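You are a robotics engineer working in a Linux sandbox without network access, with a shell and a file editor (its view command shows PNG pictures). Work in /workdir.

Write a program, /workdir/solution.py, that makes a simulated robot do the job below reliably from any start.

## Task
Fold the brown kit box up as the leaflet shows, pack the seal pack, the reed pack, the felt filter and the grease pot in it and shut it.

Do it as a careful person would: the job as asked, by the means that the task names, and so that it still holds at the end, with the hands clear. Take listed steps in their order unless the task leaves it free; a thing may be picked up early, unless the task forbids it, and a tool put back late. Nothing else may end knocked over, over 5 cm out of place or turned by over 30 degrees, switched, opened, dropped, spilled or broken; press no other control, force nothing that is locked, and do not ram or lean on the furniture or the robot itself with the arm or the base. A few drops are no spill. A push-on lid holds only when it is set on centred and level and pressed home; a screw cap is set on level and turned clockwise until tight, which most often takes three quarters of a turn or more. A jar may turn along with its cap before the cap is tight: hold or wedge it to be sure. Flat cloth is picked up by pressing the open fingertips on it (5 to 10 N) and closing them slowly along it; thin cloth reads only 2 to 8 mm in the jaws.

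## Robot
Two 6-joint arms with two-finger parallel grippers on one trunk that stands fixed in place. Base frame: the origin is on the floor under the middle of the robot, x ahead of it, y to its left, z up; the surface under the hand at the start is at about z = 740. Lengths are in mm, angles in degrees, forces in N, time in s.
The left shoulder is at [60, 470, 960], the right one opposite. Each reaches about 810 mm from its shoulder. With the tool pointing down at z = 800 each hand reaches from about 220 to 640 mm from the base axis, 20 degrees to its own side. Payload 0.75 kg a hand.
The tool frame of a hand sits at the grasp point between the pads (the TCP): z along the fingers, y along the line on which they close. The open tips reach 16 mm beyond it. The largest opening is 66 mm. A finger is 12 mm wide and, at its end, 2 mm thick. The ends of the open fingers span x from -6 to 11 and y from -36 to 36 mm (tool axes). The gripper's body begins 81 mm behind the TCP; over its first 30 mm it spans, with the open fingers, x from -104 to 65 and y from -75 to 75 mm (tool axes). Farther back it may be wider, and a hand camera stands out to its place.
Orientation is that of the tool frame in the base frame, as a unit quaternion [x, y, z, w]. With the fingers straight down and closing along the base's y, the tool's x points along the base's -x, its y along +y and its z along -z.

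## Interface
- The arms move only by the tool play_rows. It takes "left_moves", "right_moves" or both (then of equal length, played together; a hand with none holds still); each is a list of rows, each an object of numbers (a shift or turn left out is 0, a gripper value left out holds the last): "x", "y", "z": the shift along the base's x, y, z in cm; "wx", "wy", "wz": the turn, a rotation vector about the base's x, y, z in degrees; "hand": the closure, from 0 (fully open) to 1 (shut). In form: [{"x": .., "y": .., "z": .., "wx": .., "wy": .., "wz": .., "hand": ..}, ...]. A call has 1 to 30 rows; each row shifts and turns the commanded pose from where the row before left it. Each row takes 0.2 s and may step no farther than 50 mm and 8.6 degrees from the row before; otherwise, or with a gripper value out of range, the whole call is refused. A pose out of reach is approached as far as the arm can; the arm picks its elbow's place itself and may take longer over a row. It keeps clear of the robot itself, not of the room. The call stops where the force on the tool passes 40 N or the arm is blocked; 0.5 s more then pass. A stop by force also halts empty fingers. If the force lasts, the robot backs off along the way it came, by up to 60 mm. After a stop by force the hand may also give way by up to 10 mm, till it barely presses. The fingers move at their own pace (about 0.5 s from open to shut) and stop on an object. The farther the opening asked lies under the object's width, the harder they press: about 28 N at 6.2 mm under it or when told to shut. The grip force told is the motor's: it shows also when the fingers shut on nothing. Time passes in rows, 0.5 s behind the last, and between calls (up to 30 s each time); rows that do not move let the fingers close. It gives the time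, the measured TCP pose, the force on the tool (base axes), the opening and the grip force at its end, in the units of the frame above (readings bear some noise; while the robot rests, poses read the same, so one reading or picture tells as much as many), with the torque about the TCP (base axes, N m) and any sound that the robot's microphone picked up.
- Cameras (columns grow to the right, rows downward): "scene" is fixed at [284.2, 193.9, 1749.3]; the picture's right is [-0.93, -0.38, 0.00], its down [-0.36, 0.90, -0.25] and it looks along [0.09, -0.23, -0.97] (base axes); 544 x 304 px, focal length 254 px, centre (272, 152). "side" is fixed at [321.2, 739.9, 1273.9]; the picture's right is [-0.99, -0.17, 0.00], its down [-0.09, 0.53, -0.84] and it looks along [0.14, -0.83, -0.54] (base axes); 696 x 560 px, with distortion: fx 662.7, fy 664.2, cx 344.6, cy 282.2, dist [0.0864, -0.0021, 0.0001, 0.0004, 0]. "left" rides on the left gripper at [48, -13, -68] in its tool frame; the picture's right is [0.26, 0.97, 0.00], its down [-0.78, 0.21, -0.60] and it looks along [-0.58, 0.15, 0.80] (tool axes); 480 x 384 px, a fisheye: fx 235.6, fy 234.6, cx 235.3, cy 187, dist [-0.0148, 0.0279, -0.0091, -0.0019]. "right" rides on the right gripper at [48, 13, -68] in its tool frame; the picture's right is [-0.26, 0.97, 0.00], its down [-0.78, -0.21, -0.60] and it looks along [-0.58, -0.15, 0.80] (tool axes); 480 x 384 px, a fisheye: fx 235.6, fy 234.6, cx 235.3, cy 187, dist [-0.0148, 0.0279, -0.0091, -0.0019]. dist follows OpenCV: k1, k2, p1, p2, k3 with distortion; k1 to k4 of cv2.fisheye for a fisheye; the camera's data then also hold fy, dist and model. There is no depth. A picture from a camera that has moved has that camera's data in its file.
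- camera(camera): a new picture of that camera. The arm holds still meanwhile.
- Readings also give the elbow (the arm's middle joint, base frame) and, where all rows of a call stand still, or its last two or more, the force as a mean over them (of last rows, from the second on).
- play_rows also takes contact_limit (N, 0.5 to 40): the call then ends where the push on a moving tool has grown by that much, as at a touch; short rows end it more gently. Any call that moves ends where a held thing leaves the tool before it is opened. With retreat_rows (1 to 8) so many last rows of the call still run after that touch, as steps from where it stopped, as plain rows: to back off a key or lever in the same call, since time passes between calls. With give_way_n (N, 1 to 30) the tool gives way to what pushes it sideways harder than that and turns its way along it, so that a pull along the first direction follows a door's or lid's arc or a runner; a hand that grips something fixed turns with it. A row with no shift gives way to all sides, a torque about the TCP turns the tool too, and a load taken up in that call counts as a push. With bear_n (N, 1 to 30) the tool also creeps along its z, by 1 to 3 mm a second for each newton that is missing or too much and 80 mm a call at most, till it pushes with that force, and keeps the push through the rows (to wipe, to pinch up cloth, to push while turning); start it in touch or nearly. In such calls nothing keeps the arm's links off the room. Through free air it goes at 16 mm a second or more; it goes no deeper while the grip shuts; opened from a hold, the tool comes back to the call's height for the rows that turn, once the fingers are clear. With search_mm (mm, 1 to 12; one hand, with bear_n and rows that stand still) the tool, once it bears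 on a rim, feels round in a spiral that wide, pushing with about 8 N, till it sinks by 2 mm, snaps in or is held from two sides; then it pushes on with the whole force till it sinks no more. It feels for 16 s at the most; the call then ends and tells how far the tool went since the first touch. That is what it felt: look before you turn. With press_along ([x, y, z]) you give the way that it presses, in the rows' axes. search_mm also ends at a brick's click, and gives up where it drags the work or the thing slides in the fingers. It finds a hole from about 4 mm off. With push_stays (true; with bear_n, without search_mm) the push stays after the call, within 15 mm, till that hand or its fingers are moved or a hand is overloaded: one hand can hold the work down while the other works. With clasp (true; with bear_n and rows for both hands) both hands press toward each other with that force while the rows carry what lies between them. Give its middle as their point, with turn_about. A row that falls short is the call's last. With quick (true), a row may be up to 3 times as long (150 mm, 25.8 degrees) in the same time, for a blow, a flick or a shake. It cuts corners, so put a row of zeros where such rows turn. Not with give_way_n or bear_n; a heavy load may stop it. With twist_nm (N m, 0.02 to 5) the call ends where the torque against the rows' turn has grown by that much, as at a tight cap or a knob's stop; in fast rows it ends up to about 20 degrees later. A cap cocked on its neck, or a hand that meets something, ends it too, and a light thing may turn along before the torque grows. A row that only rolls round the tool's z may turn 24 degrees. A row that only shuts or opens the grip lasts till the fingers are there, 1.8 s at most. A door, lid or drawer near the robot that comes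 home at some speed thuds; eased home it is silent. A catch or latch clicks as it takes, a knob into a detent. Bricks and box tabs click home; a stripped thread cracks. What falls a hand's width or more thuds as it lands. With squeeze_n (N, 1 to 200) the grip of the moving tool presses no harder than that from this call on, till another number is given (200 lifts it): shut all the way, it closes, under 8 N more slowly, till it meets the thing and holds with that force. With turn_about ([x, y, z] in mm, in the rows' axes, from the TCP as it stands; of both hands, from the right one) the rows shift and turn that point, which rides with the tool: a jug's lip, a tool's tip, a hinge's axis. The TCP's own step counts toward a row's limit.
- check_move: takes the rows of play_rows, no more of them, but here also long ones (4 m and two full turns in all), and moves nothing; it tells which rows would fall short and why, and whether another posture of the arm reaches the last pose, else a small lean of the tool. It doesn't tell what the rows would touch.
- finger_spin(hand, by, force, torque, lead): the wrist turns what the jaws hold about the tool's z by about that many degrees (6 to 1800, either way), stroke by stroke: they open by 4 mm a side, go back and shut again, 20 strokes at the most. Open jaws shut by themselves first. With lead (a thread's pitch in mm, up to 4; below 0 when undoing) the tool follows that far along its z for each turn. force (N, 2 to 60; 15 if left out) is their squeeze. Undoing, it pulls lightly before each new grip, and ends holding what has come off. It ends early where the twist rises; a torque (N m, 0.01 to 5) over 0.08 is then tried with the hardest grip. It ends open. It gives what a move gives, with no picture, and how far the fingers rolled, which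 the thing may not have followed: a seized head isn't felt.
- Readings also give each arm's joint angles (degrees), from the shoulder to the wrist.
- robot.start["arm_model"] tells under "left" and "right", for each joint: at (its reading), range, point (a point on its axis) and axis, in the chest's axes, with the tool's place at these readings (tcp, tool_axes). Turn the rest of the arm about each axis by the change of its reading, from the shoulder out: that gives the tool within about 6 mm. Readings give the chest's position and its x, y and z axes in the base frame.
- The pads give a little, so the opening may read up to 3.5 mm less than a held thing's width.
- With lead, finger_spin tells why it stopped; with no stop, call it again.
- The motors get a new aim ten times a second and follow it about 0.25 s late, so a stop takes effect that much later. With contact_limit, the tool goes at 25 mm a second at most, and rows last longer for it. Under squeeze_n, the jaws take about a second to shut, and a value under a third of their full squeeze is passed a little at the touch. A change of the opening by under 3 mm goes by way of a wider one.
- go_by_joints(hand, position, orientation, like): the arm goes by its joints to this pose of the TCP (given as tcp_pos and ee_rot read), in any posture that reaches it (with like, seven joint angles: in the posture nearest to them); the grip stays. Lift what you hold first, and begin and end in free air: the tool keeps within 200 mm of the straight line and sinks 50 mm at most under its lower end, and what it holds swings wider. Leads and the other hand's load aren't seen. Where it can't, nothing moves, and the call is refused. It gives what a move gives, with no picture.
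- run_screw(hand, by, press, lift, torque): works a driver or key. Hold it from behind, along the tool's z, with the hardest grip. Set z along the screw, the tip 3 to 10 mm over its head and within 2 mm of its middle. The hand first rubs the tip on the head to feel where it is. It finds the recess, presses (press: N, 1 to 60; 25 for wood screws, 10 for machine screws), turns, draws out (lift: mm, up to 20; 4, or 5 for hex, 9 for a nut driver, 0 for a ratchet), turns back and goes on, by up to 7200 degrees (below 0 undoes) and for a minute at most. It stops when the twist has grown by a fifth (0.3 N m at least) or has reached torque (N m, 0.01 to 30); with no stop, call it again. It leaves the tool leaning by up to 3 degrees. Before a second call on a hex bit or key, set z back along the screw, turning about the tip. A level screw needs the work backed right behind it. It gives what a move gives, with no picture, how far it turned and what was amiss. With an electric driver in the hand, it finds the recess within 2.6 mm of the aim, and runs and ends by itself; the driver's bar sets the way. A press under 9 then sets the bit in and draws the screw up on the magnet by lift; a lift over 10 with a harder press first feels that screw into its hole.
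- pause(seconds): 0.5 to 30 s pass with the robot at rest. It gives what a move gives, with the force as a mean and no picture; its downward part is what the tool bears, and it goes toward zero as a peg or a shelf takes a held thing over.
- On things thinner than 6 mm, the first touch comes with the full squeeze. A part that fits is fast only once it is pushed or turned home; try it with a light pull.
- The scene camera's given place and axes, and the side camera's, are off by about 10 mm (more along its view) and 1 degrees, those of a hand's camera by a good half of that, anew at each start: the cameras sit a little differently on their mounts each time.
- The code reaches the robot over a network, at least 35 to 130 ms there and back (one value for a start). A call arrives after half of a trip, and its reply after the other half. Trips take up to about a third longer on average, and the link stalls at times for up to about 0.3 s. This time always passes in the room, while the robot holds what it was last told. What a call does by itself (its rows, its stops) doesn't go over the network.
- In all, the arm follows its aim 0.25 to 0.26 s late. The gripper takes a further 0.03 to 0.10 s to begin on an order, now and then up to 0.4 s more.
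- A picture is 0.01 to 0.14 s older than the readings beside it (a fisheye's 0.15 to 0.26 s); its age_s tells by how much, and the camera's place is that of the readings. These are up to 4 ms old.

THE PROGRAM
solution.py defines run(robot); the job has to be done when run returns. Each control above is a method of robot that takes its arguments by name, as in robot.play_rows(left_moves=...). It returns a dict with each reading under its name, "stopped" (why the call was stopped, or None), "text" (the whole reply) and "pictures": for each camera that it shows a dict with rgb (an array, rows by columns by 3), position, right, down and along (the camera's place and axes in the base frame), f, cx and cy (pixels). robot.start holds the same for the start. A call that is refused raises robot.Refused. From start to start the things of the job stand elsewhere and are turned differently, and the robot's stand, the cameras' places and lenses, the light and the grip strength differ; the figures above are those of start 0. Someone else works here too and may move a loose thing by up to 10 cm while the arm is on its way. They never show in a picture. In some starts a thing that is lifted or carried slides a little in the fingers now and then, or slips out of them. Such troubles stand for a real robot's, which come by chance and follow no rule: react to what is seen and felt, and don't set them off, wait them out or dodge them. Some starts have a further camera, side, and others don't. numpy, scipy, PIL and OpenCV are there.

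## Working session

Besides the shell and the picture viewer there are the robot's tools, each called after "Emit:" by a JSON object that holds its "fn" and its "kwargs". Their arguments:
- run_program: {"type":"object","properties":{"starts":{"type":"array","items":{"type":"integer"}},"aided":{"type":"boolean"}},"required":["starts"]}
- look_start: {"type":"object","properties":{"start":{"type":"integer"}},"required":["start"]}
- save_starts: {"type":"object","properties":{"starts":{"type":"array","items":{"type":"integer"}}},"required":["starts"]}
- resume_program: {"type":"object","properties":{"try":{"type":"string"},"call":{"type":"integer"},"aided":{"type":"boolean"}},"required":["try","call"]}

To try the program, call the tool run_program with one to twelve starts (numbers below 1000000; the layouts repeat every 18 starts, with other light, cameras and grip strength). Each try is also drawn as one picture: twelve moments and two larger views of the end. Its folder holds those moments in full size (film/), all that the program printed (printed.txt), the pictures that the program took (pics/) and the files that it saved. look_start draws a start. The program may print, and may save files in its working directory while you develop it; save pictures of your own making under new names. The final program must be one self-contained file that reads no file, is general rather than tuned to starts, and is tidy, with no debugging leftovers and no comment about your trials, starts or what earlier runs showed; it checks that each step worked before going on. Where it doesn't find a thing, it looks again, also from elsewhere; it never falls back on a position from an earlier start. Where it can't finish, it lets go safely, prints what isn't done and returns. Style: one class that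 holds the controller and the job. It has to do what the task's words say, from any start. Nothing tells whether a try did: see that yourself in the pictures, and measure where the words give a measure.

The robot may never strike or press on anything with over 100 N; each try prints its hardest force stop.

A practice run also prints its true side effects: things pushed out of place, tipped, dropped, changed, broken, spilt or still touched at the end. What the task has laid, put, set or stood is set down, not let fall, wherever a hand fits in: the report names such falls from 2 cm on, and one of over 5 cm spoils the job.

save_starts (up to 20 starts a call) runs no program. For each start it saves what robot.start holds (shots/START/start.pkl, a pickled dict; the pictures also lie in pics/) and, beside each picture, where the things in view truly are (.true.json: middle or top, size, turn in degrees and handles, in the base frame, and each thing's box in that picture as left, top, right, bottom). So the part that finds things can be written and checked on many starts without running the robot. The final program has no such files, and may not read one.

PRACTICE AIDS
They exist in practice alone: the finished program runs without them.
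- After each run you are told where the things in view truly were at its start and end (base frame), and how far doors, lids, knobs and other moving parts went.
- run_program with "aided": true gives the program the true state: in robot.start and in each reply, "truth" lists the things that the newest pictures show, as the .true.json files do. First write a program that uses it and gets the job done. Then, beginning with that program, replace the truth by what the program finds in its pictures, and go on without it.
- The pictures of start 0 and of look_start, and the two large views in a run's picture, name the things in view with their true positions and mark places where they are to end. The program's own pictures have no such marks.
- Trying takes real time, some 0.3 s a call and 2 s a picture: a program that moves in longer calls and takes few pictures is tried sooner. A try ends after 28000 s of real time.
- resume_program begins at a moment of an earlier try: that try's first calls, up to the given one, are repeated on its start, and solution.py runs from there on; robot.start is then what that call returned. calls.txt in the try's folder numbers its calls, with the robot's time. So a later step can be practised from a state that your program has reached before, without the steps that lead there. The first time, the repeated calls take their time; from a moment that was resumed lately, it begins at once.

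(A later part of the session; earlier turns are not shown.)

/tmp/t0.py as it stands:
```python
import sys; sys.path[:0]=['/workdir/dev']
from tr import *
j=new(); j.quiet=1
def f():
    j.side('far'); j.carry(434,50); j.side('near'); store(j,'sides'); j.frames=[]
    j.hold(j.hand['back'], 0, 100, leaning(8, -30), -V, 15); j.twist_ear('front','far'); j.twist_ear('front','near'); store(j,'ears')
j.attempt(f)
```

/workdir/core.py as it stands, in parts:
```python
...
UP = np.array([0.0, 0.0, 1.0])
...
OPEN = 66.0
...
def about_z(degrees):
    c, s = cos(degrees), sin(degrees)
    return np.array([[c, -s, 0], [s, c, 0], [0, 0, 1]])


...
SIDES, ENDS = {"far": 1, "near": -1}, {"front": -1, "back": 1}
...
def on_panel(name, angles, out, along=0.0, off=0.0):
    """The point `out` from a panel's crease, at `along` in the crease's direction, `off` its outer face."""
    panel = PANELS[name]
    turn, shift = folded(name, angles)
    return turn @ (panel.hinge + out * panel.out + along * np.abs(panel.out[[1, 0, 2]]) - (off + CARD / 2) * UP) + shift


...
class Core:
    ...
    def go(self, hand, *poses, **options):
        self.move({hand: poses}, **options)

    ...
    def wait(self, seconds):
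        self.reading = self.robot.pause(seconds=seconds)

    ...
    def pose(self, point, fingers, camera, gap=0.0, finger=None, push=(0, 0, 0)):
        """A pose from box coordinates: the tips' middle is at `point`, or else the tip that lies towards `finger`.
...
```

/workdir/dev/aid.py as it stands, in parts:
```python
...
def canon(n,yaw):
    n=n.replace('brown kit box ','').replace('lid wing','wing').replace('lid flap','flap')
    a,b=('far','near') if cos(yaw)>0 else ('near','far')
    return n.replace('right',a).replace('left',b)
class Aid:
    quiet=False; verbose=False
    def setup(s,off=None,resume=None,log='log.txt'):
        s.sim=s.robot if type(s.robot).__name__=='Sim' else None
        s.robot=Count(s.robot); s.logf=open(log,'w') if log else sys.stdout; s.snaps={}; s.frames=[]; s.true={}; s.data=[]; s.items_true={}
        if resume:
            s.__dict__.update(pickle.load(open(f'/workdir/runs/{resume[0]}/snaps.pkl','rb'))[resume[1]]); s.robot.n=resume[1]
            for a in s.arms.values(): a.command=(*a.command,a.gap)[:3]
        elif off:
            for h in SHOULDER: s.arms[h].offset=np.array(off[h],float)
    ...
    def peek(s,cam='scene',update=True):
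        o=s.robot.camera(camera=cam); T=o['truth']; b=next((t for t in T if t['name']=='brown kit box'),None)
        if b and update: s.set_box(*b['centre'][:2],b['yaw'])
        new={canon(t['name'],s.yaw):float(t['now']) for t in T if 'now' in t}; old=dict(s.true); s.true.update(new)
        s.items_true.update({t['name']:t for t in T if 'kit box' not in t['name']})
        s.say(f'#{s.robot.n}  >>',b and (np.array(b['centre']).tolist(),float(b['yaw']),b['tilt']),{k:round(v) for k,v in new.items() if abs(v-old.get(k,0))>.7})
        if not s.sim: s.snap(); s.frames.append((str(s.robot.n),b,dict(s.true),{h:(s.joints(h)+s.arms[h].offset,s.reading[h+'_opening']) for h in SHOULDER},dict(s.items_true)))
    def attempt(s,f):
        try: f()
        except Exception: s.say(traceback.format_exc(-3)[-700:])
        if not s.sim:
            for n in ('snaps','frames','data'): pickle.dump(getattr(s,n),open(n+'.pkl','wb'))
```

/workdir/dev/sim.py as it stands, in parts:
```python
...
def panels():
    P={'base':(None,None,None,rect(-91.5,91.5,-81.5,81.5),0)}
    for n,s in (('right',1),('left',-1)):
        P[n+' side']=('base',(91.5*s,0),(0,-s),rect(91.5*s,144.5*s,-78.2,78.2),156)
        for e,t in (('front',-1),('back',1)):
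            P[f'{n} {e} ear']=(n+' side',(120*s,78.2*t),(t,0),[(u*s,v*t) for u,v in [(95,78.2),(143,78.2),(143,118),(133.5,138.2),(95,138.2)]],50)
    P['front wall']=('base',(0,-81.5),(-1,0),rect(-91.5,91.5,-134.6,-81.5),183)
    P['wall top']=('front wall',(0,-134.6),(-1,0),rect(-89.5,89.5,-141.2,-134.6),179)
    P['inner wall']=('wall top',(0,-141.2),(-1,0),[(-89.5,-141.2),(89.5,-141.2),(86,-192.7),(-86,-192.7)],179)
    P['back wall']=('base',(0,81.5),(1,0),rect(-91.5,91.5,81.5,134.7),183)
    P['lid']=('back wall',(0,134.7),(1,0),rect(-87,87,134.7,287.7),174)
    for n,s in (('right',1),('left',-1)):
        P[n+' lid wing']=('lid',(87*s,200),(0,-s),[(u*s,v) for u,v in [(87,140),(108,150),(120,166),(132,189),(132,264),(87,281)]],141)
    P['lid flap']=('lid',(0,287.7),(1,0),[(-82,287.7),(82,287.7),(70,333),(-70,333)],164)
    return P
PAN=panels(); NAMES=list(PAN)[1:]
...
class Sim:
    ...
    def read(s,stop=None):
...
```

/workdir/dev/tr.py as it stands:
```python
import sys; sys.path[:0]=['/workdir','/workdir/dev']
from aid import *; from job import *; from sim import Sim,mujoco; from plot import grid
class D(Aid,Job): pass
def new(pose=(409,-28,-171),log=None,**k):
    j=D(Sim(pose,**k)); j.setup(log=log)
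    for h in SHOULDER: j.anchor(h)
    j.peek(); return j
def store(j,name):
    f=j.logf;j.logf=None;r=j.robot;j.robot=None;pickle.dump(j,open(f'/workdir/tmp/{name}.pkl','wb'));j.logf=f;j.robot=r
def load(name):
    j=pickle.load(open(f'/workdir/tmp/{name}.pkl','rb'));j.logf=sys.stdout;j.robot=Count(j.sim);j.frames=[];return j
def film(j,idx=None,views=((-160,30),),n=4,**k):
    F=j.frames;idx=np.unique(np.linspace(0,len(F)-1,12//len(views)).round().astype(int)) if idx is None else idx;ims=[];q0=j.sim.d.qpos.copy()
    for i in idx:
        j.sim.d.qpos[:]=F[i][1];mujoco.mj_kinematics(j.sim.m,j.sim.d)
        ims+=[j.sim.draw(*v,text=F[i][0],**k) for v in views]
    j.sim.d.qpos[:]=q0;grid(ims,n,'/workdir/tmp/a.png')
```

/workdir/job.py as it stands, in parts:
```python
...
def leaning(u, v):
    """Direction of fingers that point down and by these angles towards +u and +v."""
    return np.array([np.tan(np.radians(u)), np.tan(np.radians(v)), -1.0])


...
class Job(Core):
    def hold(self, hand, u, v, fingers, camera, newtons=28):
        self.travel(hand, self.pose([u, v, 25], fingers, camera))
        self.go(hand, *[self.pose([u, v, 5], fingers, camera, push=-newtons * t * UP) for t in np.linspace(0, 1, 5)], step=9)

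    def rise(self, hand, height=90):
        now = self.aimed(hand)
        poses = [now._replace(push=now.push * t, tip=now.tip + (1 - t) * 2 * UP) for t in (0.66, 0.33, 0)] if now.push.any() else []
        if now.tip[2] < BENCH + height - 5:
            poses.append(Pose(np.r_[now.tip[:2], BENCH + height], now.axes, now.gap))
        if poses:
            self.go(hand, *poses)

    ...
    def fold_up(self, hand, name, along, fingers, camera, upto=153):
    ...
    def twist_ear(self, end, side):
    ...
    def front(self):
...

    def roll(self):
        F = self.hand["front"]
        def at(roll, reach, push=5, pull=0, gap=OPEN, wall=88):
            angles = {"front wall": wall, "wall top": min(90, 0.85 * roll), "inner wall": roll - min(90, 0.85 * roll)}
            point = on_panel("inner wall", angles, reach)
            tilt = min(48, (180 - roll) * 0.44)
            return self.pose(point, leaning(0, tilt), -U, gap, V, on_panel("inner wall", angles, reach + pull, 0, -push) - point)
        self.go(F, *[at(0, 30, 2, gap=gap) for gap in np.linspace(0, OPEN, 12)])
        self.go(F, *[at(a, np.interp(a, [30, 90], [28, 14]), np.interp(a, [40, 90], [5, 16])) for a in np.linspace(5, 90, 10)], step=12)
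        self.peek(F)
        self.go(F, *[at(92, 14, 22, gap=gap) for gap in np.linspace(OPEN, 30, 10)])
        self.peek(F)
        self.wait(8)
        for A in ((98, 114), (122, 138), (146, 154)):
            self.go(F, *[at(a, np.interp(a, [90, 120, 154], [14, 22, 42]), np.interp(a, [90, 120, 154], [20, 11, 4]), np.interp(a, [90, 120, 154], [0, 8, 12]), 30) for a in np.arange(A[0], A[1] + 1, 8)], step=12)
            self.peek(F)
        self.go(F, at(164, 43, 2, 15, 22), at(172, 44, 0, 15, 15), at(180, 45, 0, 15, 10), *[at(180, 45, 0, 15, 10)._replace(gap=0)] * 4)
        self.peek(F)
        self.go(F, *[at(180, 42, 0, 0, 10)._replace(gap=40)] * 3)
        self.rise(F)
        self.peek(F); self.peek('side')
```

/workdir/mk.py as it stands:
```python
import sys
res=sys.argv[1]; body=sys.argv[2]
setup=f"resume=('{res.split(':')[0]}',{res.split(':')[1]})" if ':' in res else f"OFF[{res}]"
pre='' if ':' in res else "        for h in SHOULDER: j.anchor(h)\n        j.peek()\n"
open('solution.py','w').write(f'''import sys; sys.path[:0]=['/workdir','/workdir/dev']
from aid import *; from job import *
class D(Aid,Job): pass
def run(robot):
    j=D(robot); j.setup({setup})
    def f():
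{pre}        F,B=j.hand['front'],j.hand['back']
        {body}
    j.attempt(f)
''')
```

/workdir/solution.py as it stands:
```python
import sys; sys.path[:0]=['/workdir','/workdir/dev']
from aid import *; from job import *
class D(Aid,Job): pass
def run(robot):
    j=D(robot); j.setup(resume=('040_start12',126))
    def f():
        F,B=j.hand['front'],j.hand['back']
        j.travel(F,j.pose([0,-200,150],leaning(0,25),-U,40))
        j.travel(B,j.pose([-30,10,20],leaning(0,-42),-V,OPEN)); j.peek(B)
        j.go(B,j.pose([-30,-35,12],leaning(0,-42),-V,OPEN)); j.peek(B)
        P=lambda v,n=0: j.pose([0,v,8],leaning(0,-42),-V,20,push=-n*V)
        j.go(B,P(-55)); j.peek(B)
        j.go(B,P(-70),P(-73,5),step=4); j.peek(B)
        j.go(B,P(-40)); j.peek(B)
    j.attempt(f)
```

View /workdir/tmp/a.png

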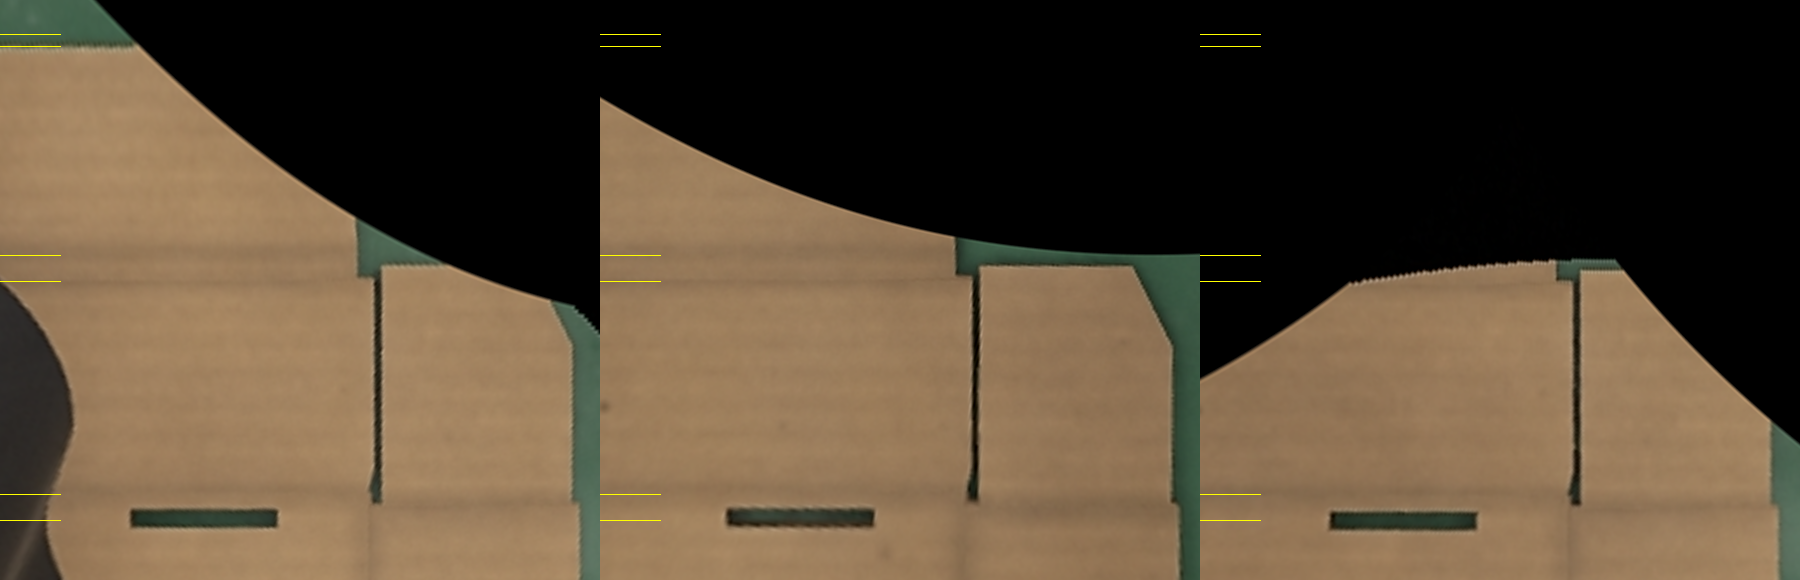

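```bash
cd /workdir && sed -i 's/{k:round(v) for k,v in new.items() if abs(v-old.get(k,0))>.7}/{k:round(v,s.digits) for k,v in new.items() if abs(v-old.get(k,0))>(.15 if s.digits else .7)}/; s/quiet=False; verbose=False/quiet=False; verbose=False; digits=None/' dev/aid.py && python3 mk.py 040_start12:126 "j.digits=1; P=lambda v,z,g,out=0,dn=0: j.pose([0,v,z],leaning(0,-2),-U,g,V,push=-out*V-dn*UP)
        j.go(F,P(-60,25,40))
        for o,d,z in ((8,0,25),(16,0,25),(16,15,22),(16,25,15)):
            j.go(F,P(-73,z,40,o,d),step=5); j.peek(F)
        j.go(F,P(-60,15,40)); j.peek(F)
        j.go(F,*[P(-78,12,0)]*8,squeeze_n=10); j.peek(F)
        j.go(F,*[P(-78,8,0,0,20)]*2); j.peek(F)
        j.go(F,*[P(-78,10,0)]*5,squeeze_n=200); j.peek(F)
        j.go(F,*[P(-60,17,40)]*3); j.rise(F); j.peek(F)"
```

```text
(no output)
```

Emit:
{"fn": "resume_program", "kwargs": {"try": "040_start12", "call": 126, "aided": true}}

```text
start 12: the program ran to its end; ended at 309 s after 20 calls; force stops 0; side effects: kit box is still touched; picture: runs/043_start12/film.png
truly, at the start (base frame, mm): brown kit box middle [409.0, -28.0, 741.0], turned -171.0 degrees; seal pack middle [495.0, 354.0, 750.0], turned -125.0 degrees; brown kit box inside top [409.0, -30.0, 743.0], turned -171.0 degrees; reed pack middle [653.0, 356.0, 749.0], turned -38.0 degrees; felt filter middle [459.0, -431.0, 750.0], turned 19.0 degrees; grease pot middle [387.0, -447.0, 750.0], turned -8.0 degrees; brown kit box inner wall middle [383.0, 137.0, 741.0], turned to -0.0 degrees (shut 90.0, open 0.0); brown kit box wall top middle [388.0, 108.0, 741.0], turned to -0.0 degrees (shut 90.0, open 0.0); brown kit box front wall middle [392.0, 79.0, 741.0], turned to -0.0 degrees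 (shut 90.0, open 0.0); brown kit box right front ear middle [276.0, 59.0, 741.0], turned to -0.0 degrees (shut 90.0, open 0.0); brown kit box right back ear middle [309.0, -153.0, 741.0], turned to 0.0 degrees (shut 90.0, open 0.0); brown kit box right side middle [292.0, -47.0, 741.0], turned to 0.0 degrees (shut 90.0, open 0.0); brown kit box left front ear middle [509.0, 96.0, 741.0], turned to -0.0 degrees (shut 90.0, open 0.0); brown kit box right lid wing middle [337.0, -257.0, 741.0], turned to 0.0 degrees (shut 90.0, open 0.0); brown kit box back wall middle [426.0, -135.0, 741.0], turned to -0.0 degrees (shut 90.0, open 0.0); brown kit box lid middle [442.0, -237.0, 741.0], turned to 0.0 degrees (shut 90.0, open 0.0)
truly, at the end (base frame, mm): brown kit box middle [447.0, 48.0, 741.0], turned 179.0 degrees; seal pack middle [495.0, 354.0, 750.0], turned -125.0 degrees; brown kit box inside top [447.0, 47.0, 743.0], turned 179.0 degrees; reed pack middle [653.0, 356.0, 749.0], turned -38.0 degrees; felt filter middle [459.0, -431.0, 750.0], turned 19.0 degrees; grease pot middle [387.0, -447.0, 750.0], turned -8.0 degrees; brown kit box back wall middle [445.0, -60.0, 742.0], turned to 0.3 degrees (shut 90.0, open 0.0); brown kit box wall top middle [447.0, 127.0, 795.0], turned to 81.6 degrees (shut 90.0, open 0.0); brown kit box inner wall middle [447.0, 123.0, 769.0], turned to 97.6 degrees (shut 90.0, open 0.0); brown kit box front wall middle [448.0, 130.0, 768.0], turned to 89.5 degrees (shut 90.0, open 0.0); brown kit box left front ear middle [510.0, 126.0, 768.0], turned to 89.6 degrees (shut 90.0, open 0.0); brown kit box right front ear middle [385.0, 127.0, 768.0], turned to 89.6 degrees (shut 90.0, open 0.0); brown kit box left side middle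 [538.0, 47.0, 768.0], turned to 90.0 degrees (shut 90.0, open 0.0); brown kit box right side middle [355.0, 49.0, 768.0], turned to 90.0 degrees (shut 90.0, open 0.0); brown kit box right back ear middle [339.0, -54.0, 768.0], turned to -31.7 degrees (shut 90.0, open 0.0); brown kit box left back ear middle [555.0, -54.0, 768.0], turned to -39.0 degrees (shut 90.0, open 0.0)
truly, parts that move: brown kit box inner wall turns from 90 (shut) to 0 (open) degrees: -0 at the start, -0 to 109.9 on the way, 97.6 at the end; brown kit box wall top turns from 90 (shut) to 0 (open) degrees: -0 at the start, -0 to 82.1 on the way, 81.6 at the end; brown kit box front wall turns from 90 (shut) to 0 (open) degrees: -0 at the start, -0 to 90.4 on the way, 89.5 at the end; brown kit box right front ear turns from 90 (shut) to 0 (open) degrees: -0 at the start, -0 to 90 on the way, 89.6 at the end; brown kit box right back ear turns from 90 (shut) to 0 (open) degrees: 0 at the start, -31.7 to 0 on the way, -31.7 at the end; brown kit box right side turns from 90 (shut) to 0 (open) degrees: 0 at the start, 0 to 90.1 on the way, 90 at the end; brown kit box left front ear turns from 90 (shut) to 0 (open) degrees: -0 at the start, -0 to 90 on the way, 89.6 at the end; brown kit box right lid wing turns from 90 (shut) to 0 (open) degrees: 0 at the start, 0 to 0 on the way, 0 at the end
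```

```bash
cd /workdir && ./L
```

```text
#127 296s f:9 F [ -0. -79.  21.] e [-0.3  0.7 -4.2] f [3. 2. 3.] g40
#128 297s f:11 F [  2. -94.  18.] e [ 1.7 -0.9 -7.4] f [15. 20. -6.] g42
#129  >> ([447.0, 48.0, 741.0], 179.0, 0) {}
#130 298s f:11 F [  1. -95.  19.] e [ 1.5 -2.2 -7. ] f [ 9. 21. -8.] g42
#131  >> ([447.0, 48.0, 741.0], 179.0, 0) {'front wall': 90.0, 'inner wall': 109.9, 'wall top': 70.1}
#132 299s f:11 F [  1. -96.  18.] e [ 1.  -2.6 -4.4] f [ 5. 16.  9.] g42
#133  >> ([447.0, 48.0, 741.0], 179.0, 0) {'front wall': 89.8, 'inner wall': 105.3, 'wall top': 74.9}
#134 300s f:11 F [ -3. -96.   7.] e [-2.7 -2.6 -9. ] f [ 5. 19. 14.] g43
  ** ['heard: click, click']
#135  >> ([447.0, 48.0, 741.0], 179.0, 0) {'front wall': 89.6, 'inner wall': 99.0, 'wall top': 81.4}
#136 301s f:12 F [  2. -79.  11.] e [ 1.7  0.8 -4.3] f [-10.  -9.   2.] g40
#137  >> ([447.0, 48.0, 741.0], 179.0, 0) {'inner wall': 97.8}
#138 304s f:13 F [  3. -79.   7.] e [ 3.3 -0.7 -4.7] f [-3. -4.  6.] g9
#139  >> ([447.0, 48.0, 741.0], 179.0, 0) {'inner wall': 98.4, 'front wall': 90.4, 'wall top': 82.0, 'far front ear': 90.0, 'near front ear': 90.0}
#140 305s f:14 F [  4. -79.   5.] e [ 3.5 -0.5 -3. ] f [-2. -6. 14.] g9
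#141  >> ([447.0, 48.0, 741.0], 179.0, 0) {}
#142 306s f:15 F [  3. -79.   4.] e [ 3.1 -0.9 -5.9] f [11.  7. -3.] g8
#143  >> ([447.0, 48.0, 741.0], 179.0, 0) {'far front ear': 89.8, 'near front ear': 89.8}
#144 308s f:16 F [ -1. -79.  14.] e [-0.6  0.8 -3.5] f [10. 10. -5.] g40
#145 309s rise:24 F [  2. -80.  87.] e [ 2.  -0.3 -3. ] f [-1. -1. -4.] g40
#146  >> ([447.0, 48.0, 741.0], 179.0, 0) {'wall top': 81.6, 'inner wall': 97.6, 'front wall': 89.5, 'far front ear': 89.6, 'near front ear': 89.6}
```

```bash
cd /workdir && sed -i "s|rect(-91.5,91.5,-134.6,-81.5),183|rect(-93,93,-134.6,-81.5),183|; s|rect(-91.5,91.5,81.5,134.7),183|rect(-93,93,81.5,134.7),183|" dev/sim.py && python3 - <<'E'
s=open('job.py').read()
i=s.index("    def roll(self)")
s=s[:i]+'''    def roll(self):
        F = self.hand["front"]
        def at(roll, gap):
            angles = {"front wall": 88, "wall top": min(90, 0.85 * roll), "inner wall": roll - min(90, 0.85 * roll)}
            reach, push, pull = (np.interp(roll, [0, 40, 90, 120, 150], values) for values in
                                 ([30, 27, 16, 22, 36], [2, 5, 11, 9, 5], [0, 0, 0, 3, 1]))
            point = on_panel("inner wall", angles, reach)
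            return self.pose(point, leaning(0, min(48, (180 - roll) * 0.44)), -U, gap, V,
                             on_panel("inner wall", angles, reach + pull, 0, -push) - point)
        def astride(v, z, lean, gap, push=(0, 0, 0)):
            return self.pose([0, v, z], leaning(0, lean), -U, gap, push=push)
        self.go(F, *[at(0, gap) for gap in np.linspace(0, OPEN, 12)], *[at(a, OPEN) for a in np.linspace(5, 90, 10)], step=12)
        self.peek(F)
        self.go(F, *[at(92, gap) for gap in np.linspace(OPEN, 30, 10)], *[at(a, 30) for a in np.linspace(98, 146, 7)], step=12)
        self.peek(F)
        self.heard = ""
        for _ in range(3):
            self.go(F, astride(-68, 21, -8, 30, 3 * UP), *[astride(-83 + gap / 2, 21, -6, gap, 4 * UP) for gap in (22, 22, 22, 15, 15, 15)],
                    *[astride(-78, 21, -2, 0, 4 * UP)] * 4)
            self.peek(F)
            self.go(F, astride(-78, 21, -2, 0, -8 * V), *[astride(-83, 21, -2, 20, -19 * V)] * 3)
            self.peek(F)
            self.go(F, astride(-83, 21, -2, 20, -19 * V - 10 * UP), astride(-83, 14, -2, 20, -19 * V - 21 * UP), step=2)
            self.peek(F)
            if self.heard.count("click") >= 2:
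                break
        self.go(F, *[astride(-78, 17, 0, 36)] * 3)
        self.rise(F)
        self.peek(F)

    def back_ears(self):
        self.hold(self.hand["front"], 0, -55, leaning(0, 18), V, 15)
        for side in SIDES:
            self.twist_ear("back", side)

    def wings(self):
        F, B = self.hand["front"], self.hand["back"]
        self.hold(F, 0, 150, leaning(8, 38), V)
        for side, s in SIDES.items():
            self.fold_up(B, f"{side} wing", 250, about_z(6 * s) @ leaning(-7 * s, -30), about_z(6 * s) @ -V, 128)
        self.fold_up(B, "flap", 0, leaning(0, -10), -U, 130)
'''
open('job.py','w').write(s)
E
python3 mk.py 039_start12:98 "j.roll()"; python3 /tmp/t0.py | tail -3; cat > /tmp/t.py <<'E'
import sys; sys.path[:0]=['/workdir/dev']
from tr import *; from sim import NAMES,PAN
j=load('ears')
def f():
    j.front(); j.roll(); store(j,'front')
j.attempt(f)
E
python3 /tmp/t.py
```

```text
#74  >> ([441.9, 47.5, 741.5], -179.4, 0) {'far front ear': 83}
#80  >> ([441.9, 47.5, 741.5], -179.4, 0) {'near front ear': 141}
#83  >> ([441.9, 47.5, 741.5], -179.4, 0) {'near front ear': 84}
#10  >> ([442.3, 46.8, 741.4], -179.5, 0) {'wall top': 24, 'inner wall': 17}
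#12  >> ([442.3, 46.8, 741.4], -179.5, 0) {'wall top': 8, 'inner wall': 5}
#15  >> ([442.4, 46.7, 741.4], -179.5, 0) {'near side': 87, 'near front ear': 87, 'far side': 87, 'far front ear': 87, 'front wall': 68, 'wall top': 31, 'inner wall': 17}
#17  >> ([442.4, 46.6, 741.4], -179.5, 0) {'near side': 88, 'far side': 88, 'front wall': 67, 'wall top': 68, 'inner wall': 45}
  range left [-37.8  36.1  84.8 -60.1  39.1 -27.8] [-27.9  40.9 100.1 -16.3  46.1  18.7]
  ** ["the force on the tool passed its limit {'left': array([-20.4,  22. ,  34.3]), 'right': array([ 0.2, -1.9, 31.6])}"]
Traceback (most recent call last):
  File "/workdir/core.py", line 261, in move
    self.play(tracks, **options)
    ~~~~~~~~~^^^^^^^^^^^^^^^^^^^
  File "/workdir/dev/aid.py", line 32, in play
    try: super().play(tracks,**o)
         ~~~~~~~~~~~~^^^^^^^^^^^^
  File "/workdir/core.py", line 246, in play
    raise Setback(f"a move was stopped: {stopped}")
core.Setback: a move was stopped: the force on the tool passed its limit {'left': array([-20.4,  22. ,  34.3]), 'right': array([ 0.2, -1.9, 31.6])}
```

Emit:
{"fn": "resume_program", "kwargs": {"try": "039_start12", "call": 98, "aided": true}}

```text
start 12: the program ran to its end; ended at 290 s after 20 calls; force stops 0; side effects: kit box is still touched; picture: runs/044_start12/film.png
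truly, at the start (base frame, mm): brown kit box middle [409.0, -28.0, 741.0], turned -171.0 degrees; seal pack middle [495.0, 354.0, 750.0], turned -125.0 degrees; brown kit box inside top [409.0, -30.0, 743.0], turned -171.0 degrees; reed pack middle [653.0, 356.0, 749.0], turned -38.0 degrees; felt filter middle [459.0, -431.0, 750.0], turned 19.0 degrees; grease pot middle [387.0, -447.0, 750.0], turned -8.0 degrees; brown kit box inner wall middle [383.0, 137.0, 741.0], turned to -0.0 degrees (shut 90.0, open 0.0); brown kit box wall top middle [388.0, 108.0, 741.0], turned to -0.0 degrees (shut 90.0, open 0.0); brown kit box front wall middle [392.0, 79.0, 741.0], turned to -0.0 degrees (shut 90.0, open 0.0); brown kit box right front ear middle [276.0, 59.0, 741.0], turned to -0.0 degrees (shut 90.0, open 0.0); brown kit box right back ear middle [309.0, -153.0, 741.0], turned to 0.0 degrees (shut 90.0, open 0.0); brown kit box right side middle [292.0, -47.0, 741.0], turned to 0.0 degrees (shut 90.0, open 0.0); brown kit box left front ear middle [509.0, 96.0, 741.0], turned to -0.0 degrees (shut 90.0, open 0.0); brown kit box right lid wing middle [337.0, -257.0, 741.0], turned to 0.0 degrees (shut 90.0, open 0.0); brown kit box back wall middle [426.0, -135.0, 741.0], turned to -0.0 degrees (shut 90.0, open 0.0); brown kit box lid middle [442.0, -237.0, 741.0], turned to 0.0 degrees (shut 90.0, open 0.0)
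truly, at the end (base frame, mm): brown kit box middle [444.0, 48.0, 741.0], turned 180.0 degrees; seal pack middle [495.0, 354.0, 750.0], turned -125.0 degrees; brown kit box inside top [444.0, 47.0, 743.0], turned 180.0 degrees; reed pack middle [653.0, 356.0, 749.0], turned -38.0 degrees; felt filter middle [459.0, -431.0, 750.0], turned 19.0 degrees; grease pot middle [387.0, -447.0, 750.0], turned -8.0 degrees; brown kit box back wall middle [444.0, -60.0, 741.0], turned to 0.2 degrees (shut 90.0, open 0.0); brown kit box wall top middle [445.0, 127.0, 795.0], turned to 81.9 degrees (shut 90.0, open 0.0); brown kit box inner wall middle [445.0, 123.0, 769.0], turned to 97.3 degrees (shut 90.0, open 0.0); brown kit box front wall middle [445.0, 130.0, 768.0], turned to 89.5 degrees (shut 90.0, open 0.0); brown kit box left front ear middle [507.0, 126.0, 768.0], turned to 89.6 degrees (shut 90.0, open 0.0); brown kit box right front ear middle [383.0, 127.0, 768.0], turned to 89.6 degrees (shut 90.0, open 0.0); brown kit box right side middle [353.0, 49.0, 768.0], turned to 90.1 degrees (shut 90.0, open 0.0); brown kit box left side middle [536.0, 48.0, 768.0], turned to 90.1 degrees (shut 90.0, open 0.0); brown kit box right back ear middle [337.0, -54.0, 768.0], turned to -31.7 degrees (shut 90.0, open 0.0); brown kit box left back ear middle [554.0, -53.0, 768.0], turned to -39.0 degrees (shut 90.0, open 0.0)
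truly, parts that move: brown kit box inner wall turns from 90 (shut) to 0 (open) degrees: -0 at the start, -0 to 109.8 on the way, 97.3 at the end; brown kit box wall top turns from 90 (shut) to 0 (open) degrees: -0 at the start, -0 to 96.4 on the way, 81.9 at the end; brown kit box front wall turns from 90 (shut) to 0 (open) degrees: -0 at the start, -0.2 to 90.1 on the way, 89.5 at the end; brown kit box right front ear turns from 90 (shut) to 0 (open) degrees: -0 at the start, -58.7 to 143 on the way, 89.6 at the end; brown kit box right back ear turns from 90 (shut) to 0 (open) degrees: 0 at the start, -58.6 to 0.1 on the way, -31.7 at the end; brown kit box right side turns from 90 (shut) to 0 (open) degrees: 0 at the start, 0 to 154.8 on the way, 90.1 at the end; brown kit box left front ear turns from 90 (shut) to 0 (open) degrees: -0 at the start, -63.6 to 144.3 on the way, 89.6 at the end; brown kit box right lid wing turns from 90 (shut) to 0 (open) degrees: 0 at the start, 0 to 0.1 on the way, 0.1 at the end
```

```bash
cd /workdir && ./L
```

```text
#99 267s roll:131 F [ -0. -87.  33.] e [-0.1 -0.5 -4.6] f [-0. -1.  3.] g66
#100  >> ([446.0, 48.0, 741.0], 179.0, 0) {'wall top': 73, 'front wall': 83, 'inner wall': 22, 'far front ear': 89}
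#102 273s roll:133 F [ -0. -74.  22.] e [-0.5 -4.  -2.5] f [-5. -2.  5.] g31
#103  >> ([446.0, 48.0, 741.0], 179.0, 0) {'front wall': 89, 'wall top': 96, 'inner wall': 55, 'far front ear': 90, 'far side': 90, 'near side': 90}
#104 277s roll:137 F [ -2. -77.  24.] e [-1.8  0.7  3.1] f [ 9. 11. -4.] g8
#105  >> ([446.0, 47.0, 741.0], 179.0, 0) {'wall top': 70, 'inner wall': 110, 'front wall': 90}
#106 278s roll:140 F [  0. -86.  24.] e [ 0.5 -2.7  3.1] f [13. 29. -1.] g23
#107  >> ([446.0, 47.0, 741.0], 179.0, 0) {'wall top': 70, 'inner wall': 109}
#108 280s roll:142 F [ -4. -86.   9.] e [-3.5 -3.4 -4.8] f [ 6. 20. 13.] g24
#109  >> ([446.0, 48.0, 741.0], 179.0, 0) {'inner wall': 102, 'wall top': 78}
#110 283s roll:137 F [ -2. -78.  23.] e [-2.3  0.1  1.8] f [11. 12.  1.] g8
  ** ['heard: click, click']
#111  >> ([445.0, 48.0, 741.0], 180.0, 0) {'wall top': 80, 'inner wall': 100}
#112 285s roll:140 F [ -0. -86.  20.] e [-0.4 -3.4 -0.5] f [13. 30. -3.] g23
#113  >> ([445.0, 48.0, 741.0], 180.0, 0) {}
#114 287s roll:142 F [ -5. -87.  10.] e [-4.6 -3.7 -4.3] f [ 3. 20. 14.] g24
#115  >> ([444.0, 48.0, 741.0], 180.0, 0) {}
#116 288s roll:146 F [ -4. -85.  12.] e [-4.2 -7.  -4.7] f [ 5.  4. -5.] g36
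#117 290s rise:24 F [ -2. -82.  87.] e [-2.2 -3.7 -3.1] f [-1. -1. -5.] g36
#118  >> ([444.0, 48.0, 741.0], 180.0, 0) {'wall top': 82, 'inner wall': 97}
```

```bash
cd /workdir && cat >> dev/tr.py <<'E'
from sim import NAMES
def setup_angles(j,A,latch=True):
    s=j.sim
    for n,a in A.items():
        i=[canon(m,j.yaw) for m in NAMES].index(n); s.d.qpos[s.hq[i]]=np.radians(a); s.rest[i]=a; s.mx[i]=max(a/.6,8.5)
    if latch: s.d.eq_active[-3:]=1
    j.wait(1); j.peek()
FRONT={**{n:90 for n in ('far side','near side','far front ear','near front ear','front wall','wall top','inner wall')},'far back ear':-35,'near back ear':-35}
E
cat > /tmp/t.py <<'E'
import sys; sys.path[:0]=['/workdir/dev']
from tr import *
j=new((432,50,180)); j.quiet=1; setup_angles(j,FRONT)
def f():
    j.back_ears(); j.wings(); store(j,'wings')
j.attempt(f); film(j)
E
python3 /tmp/t.py
```

```text
#3  >> ([432.0, 50.0, 741.5], -180.0, 0) {}
#5  >> ([432.0, 50.0, 741.5], -180.0, 0) {'near side': 90, 'near front ear': 90, 'near back ear': -35, 'far side': 90, 'far front ear': 90, 'far back ear': -35, 'front wall': 90, 'wall top': 90, 'inner wall': 90}
  range right [ 39.2  10.6  11.3   0.1  80.5 -62.5] [49.  70.7 83.2  3.1 96.8 46.1]
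Traceback (most recent call last):
  File "/workdir/core.py", line 282, in swing
    self.play(tracks)
    ~~~~~~~~~^^^^^^^^
  File "/workdir/dev/aid.py", line 32, in play
    try: super().play(tracks,**o)
         ~~~~~~~~~~~~^^^^^^^^^^^^
  File "/workdir/core.py", line 226, in play
    raise Setback(f"the {hand} arm cannot reach")
core.Setback: the right arm cannot reach
```

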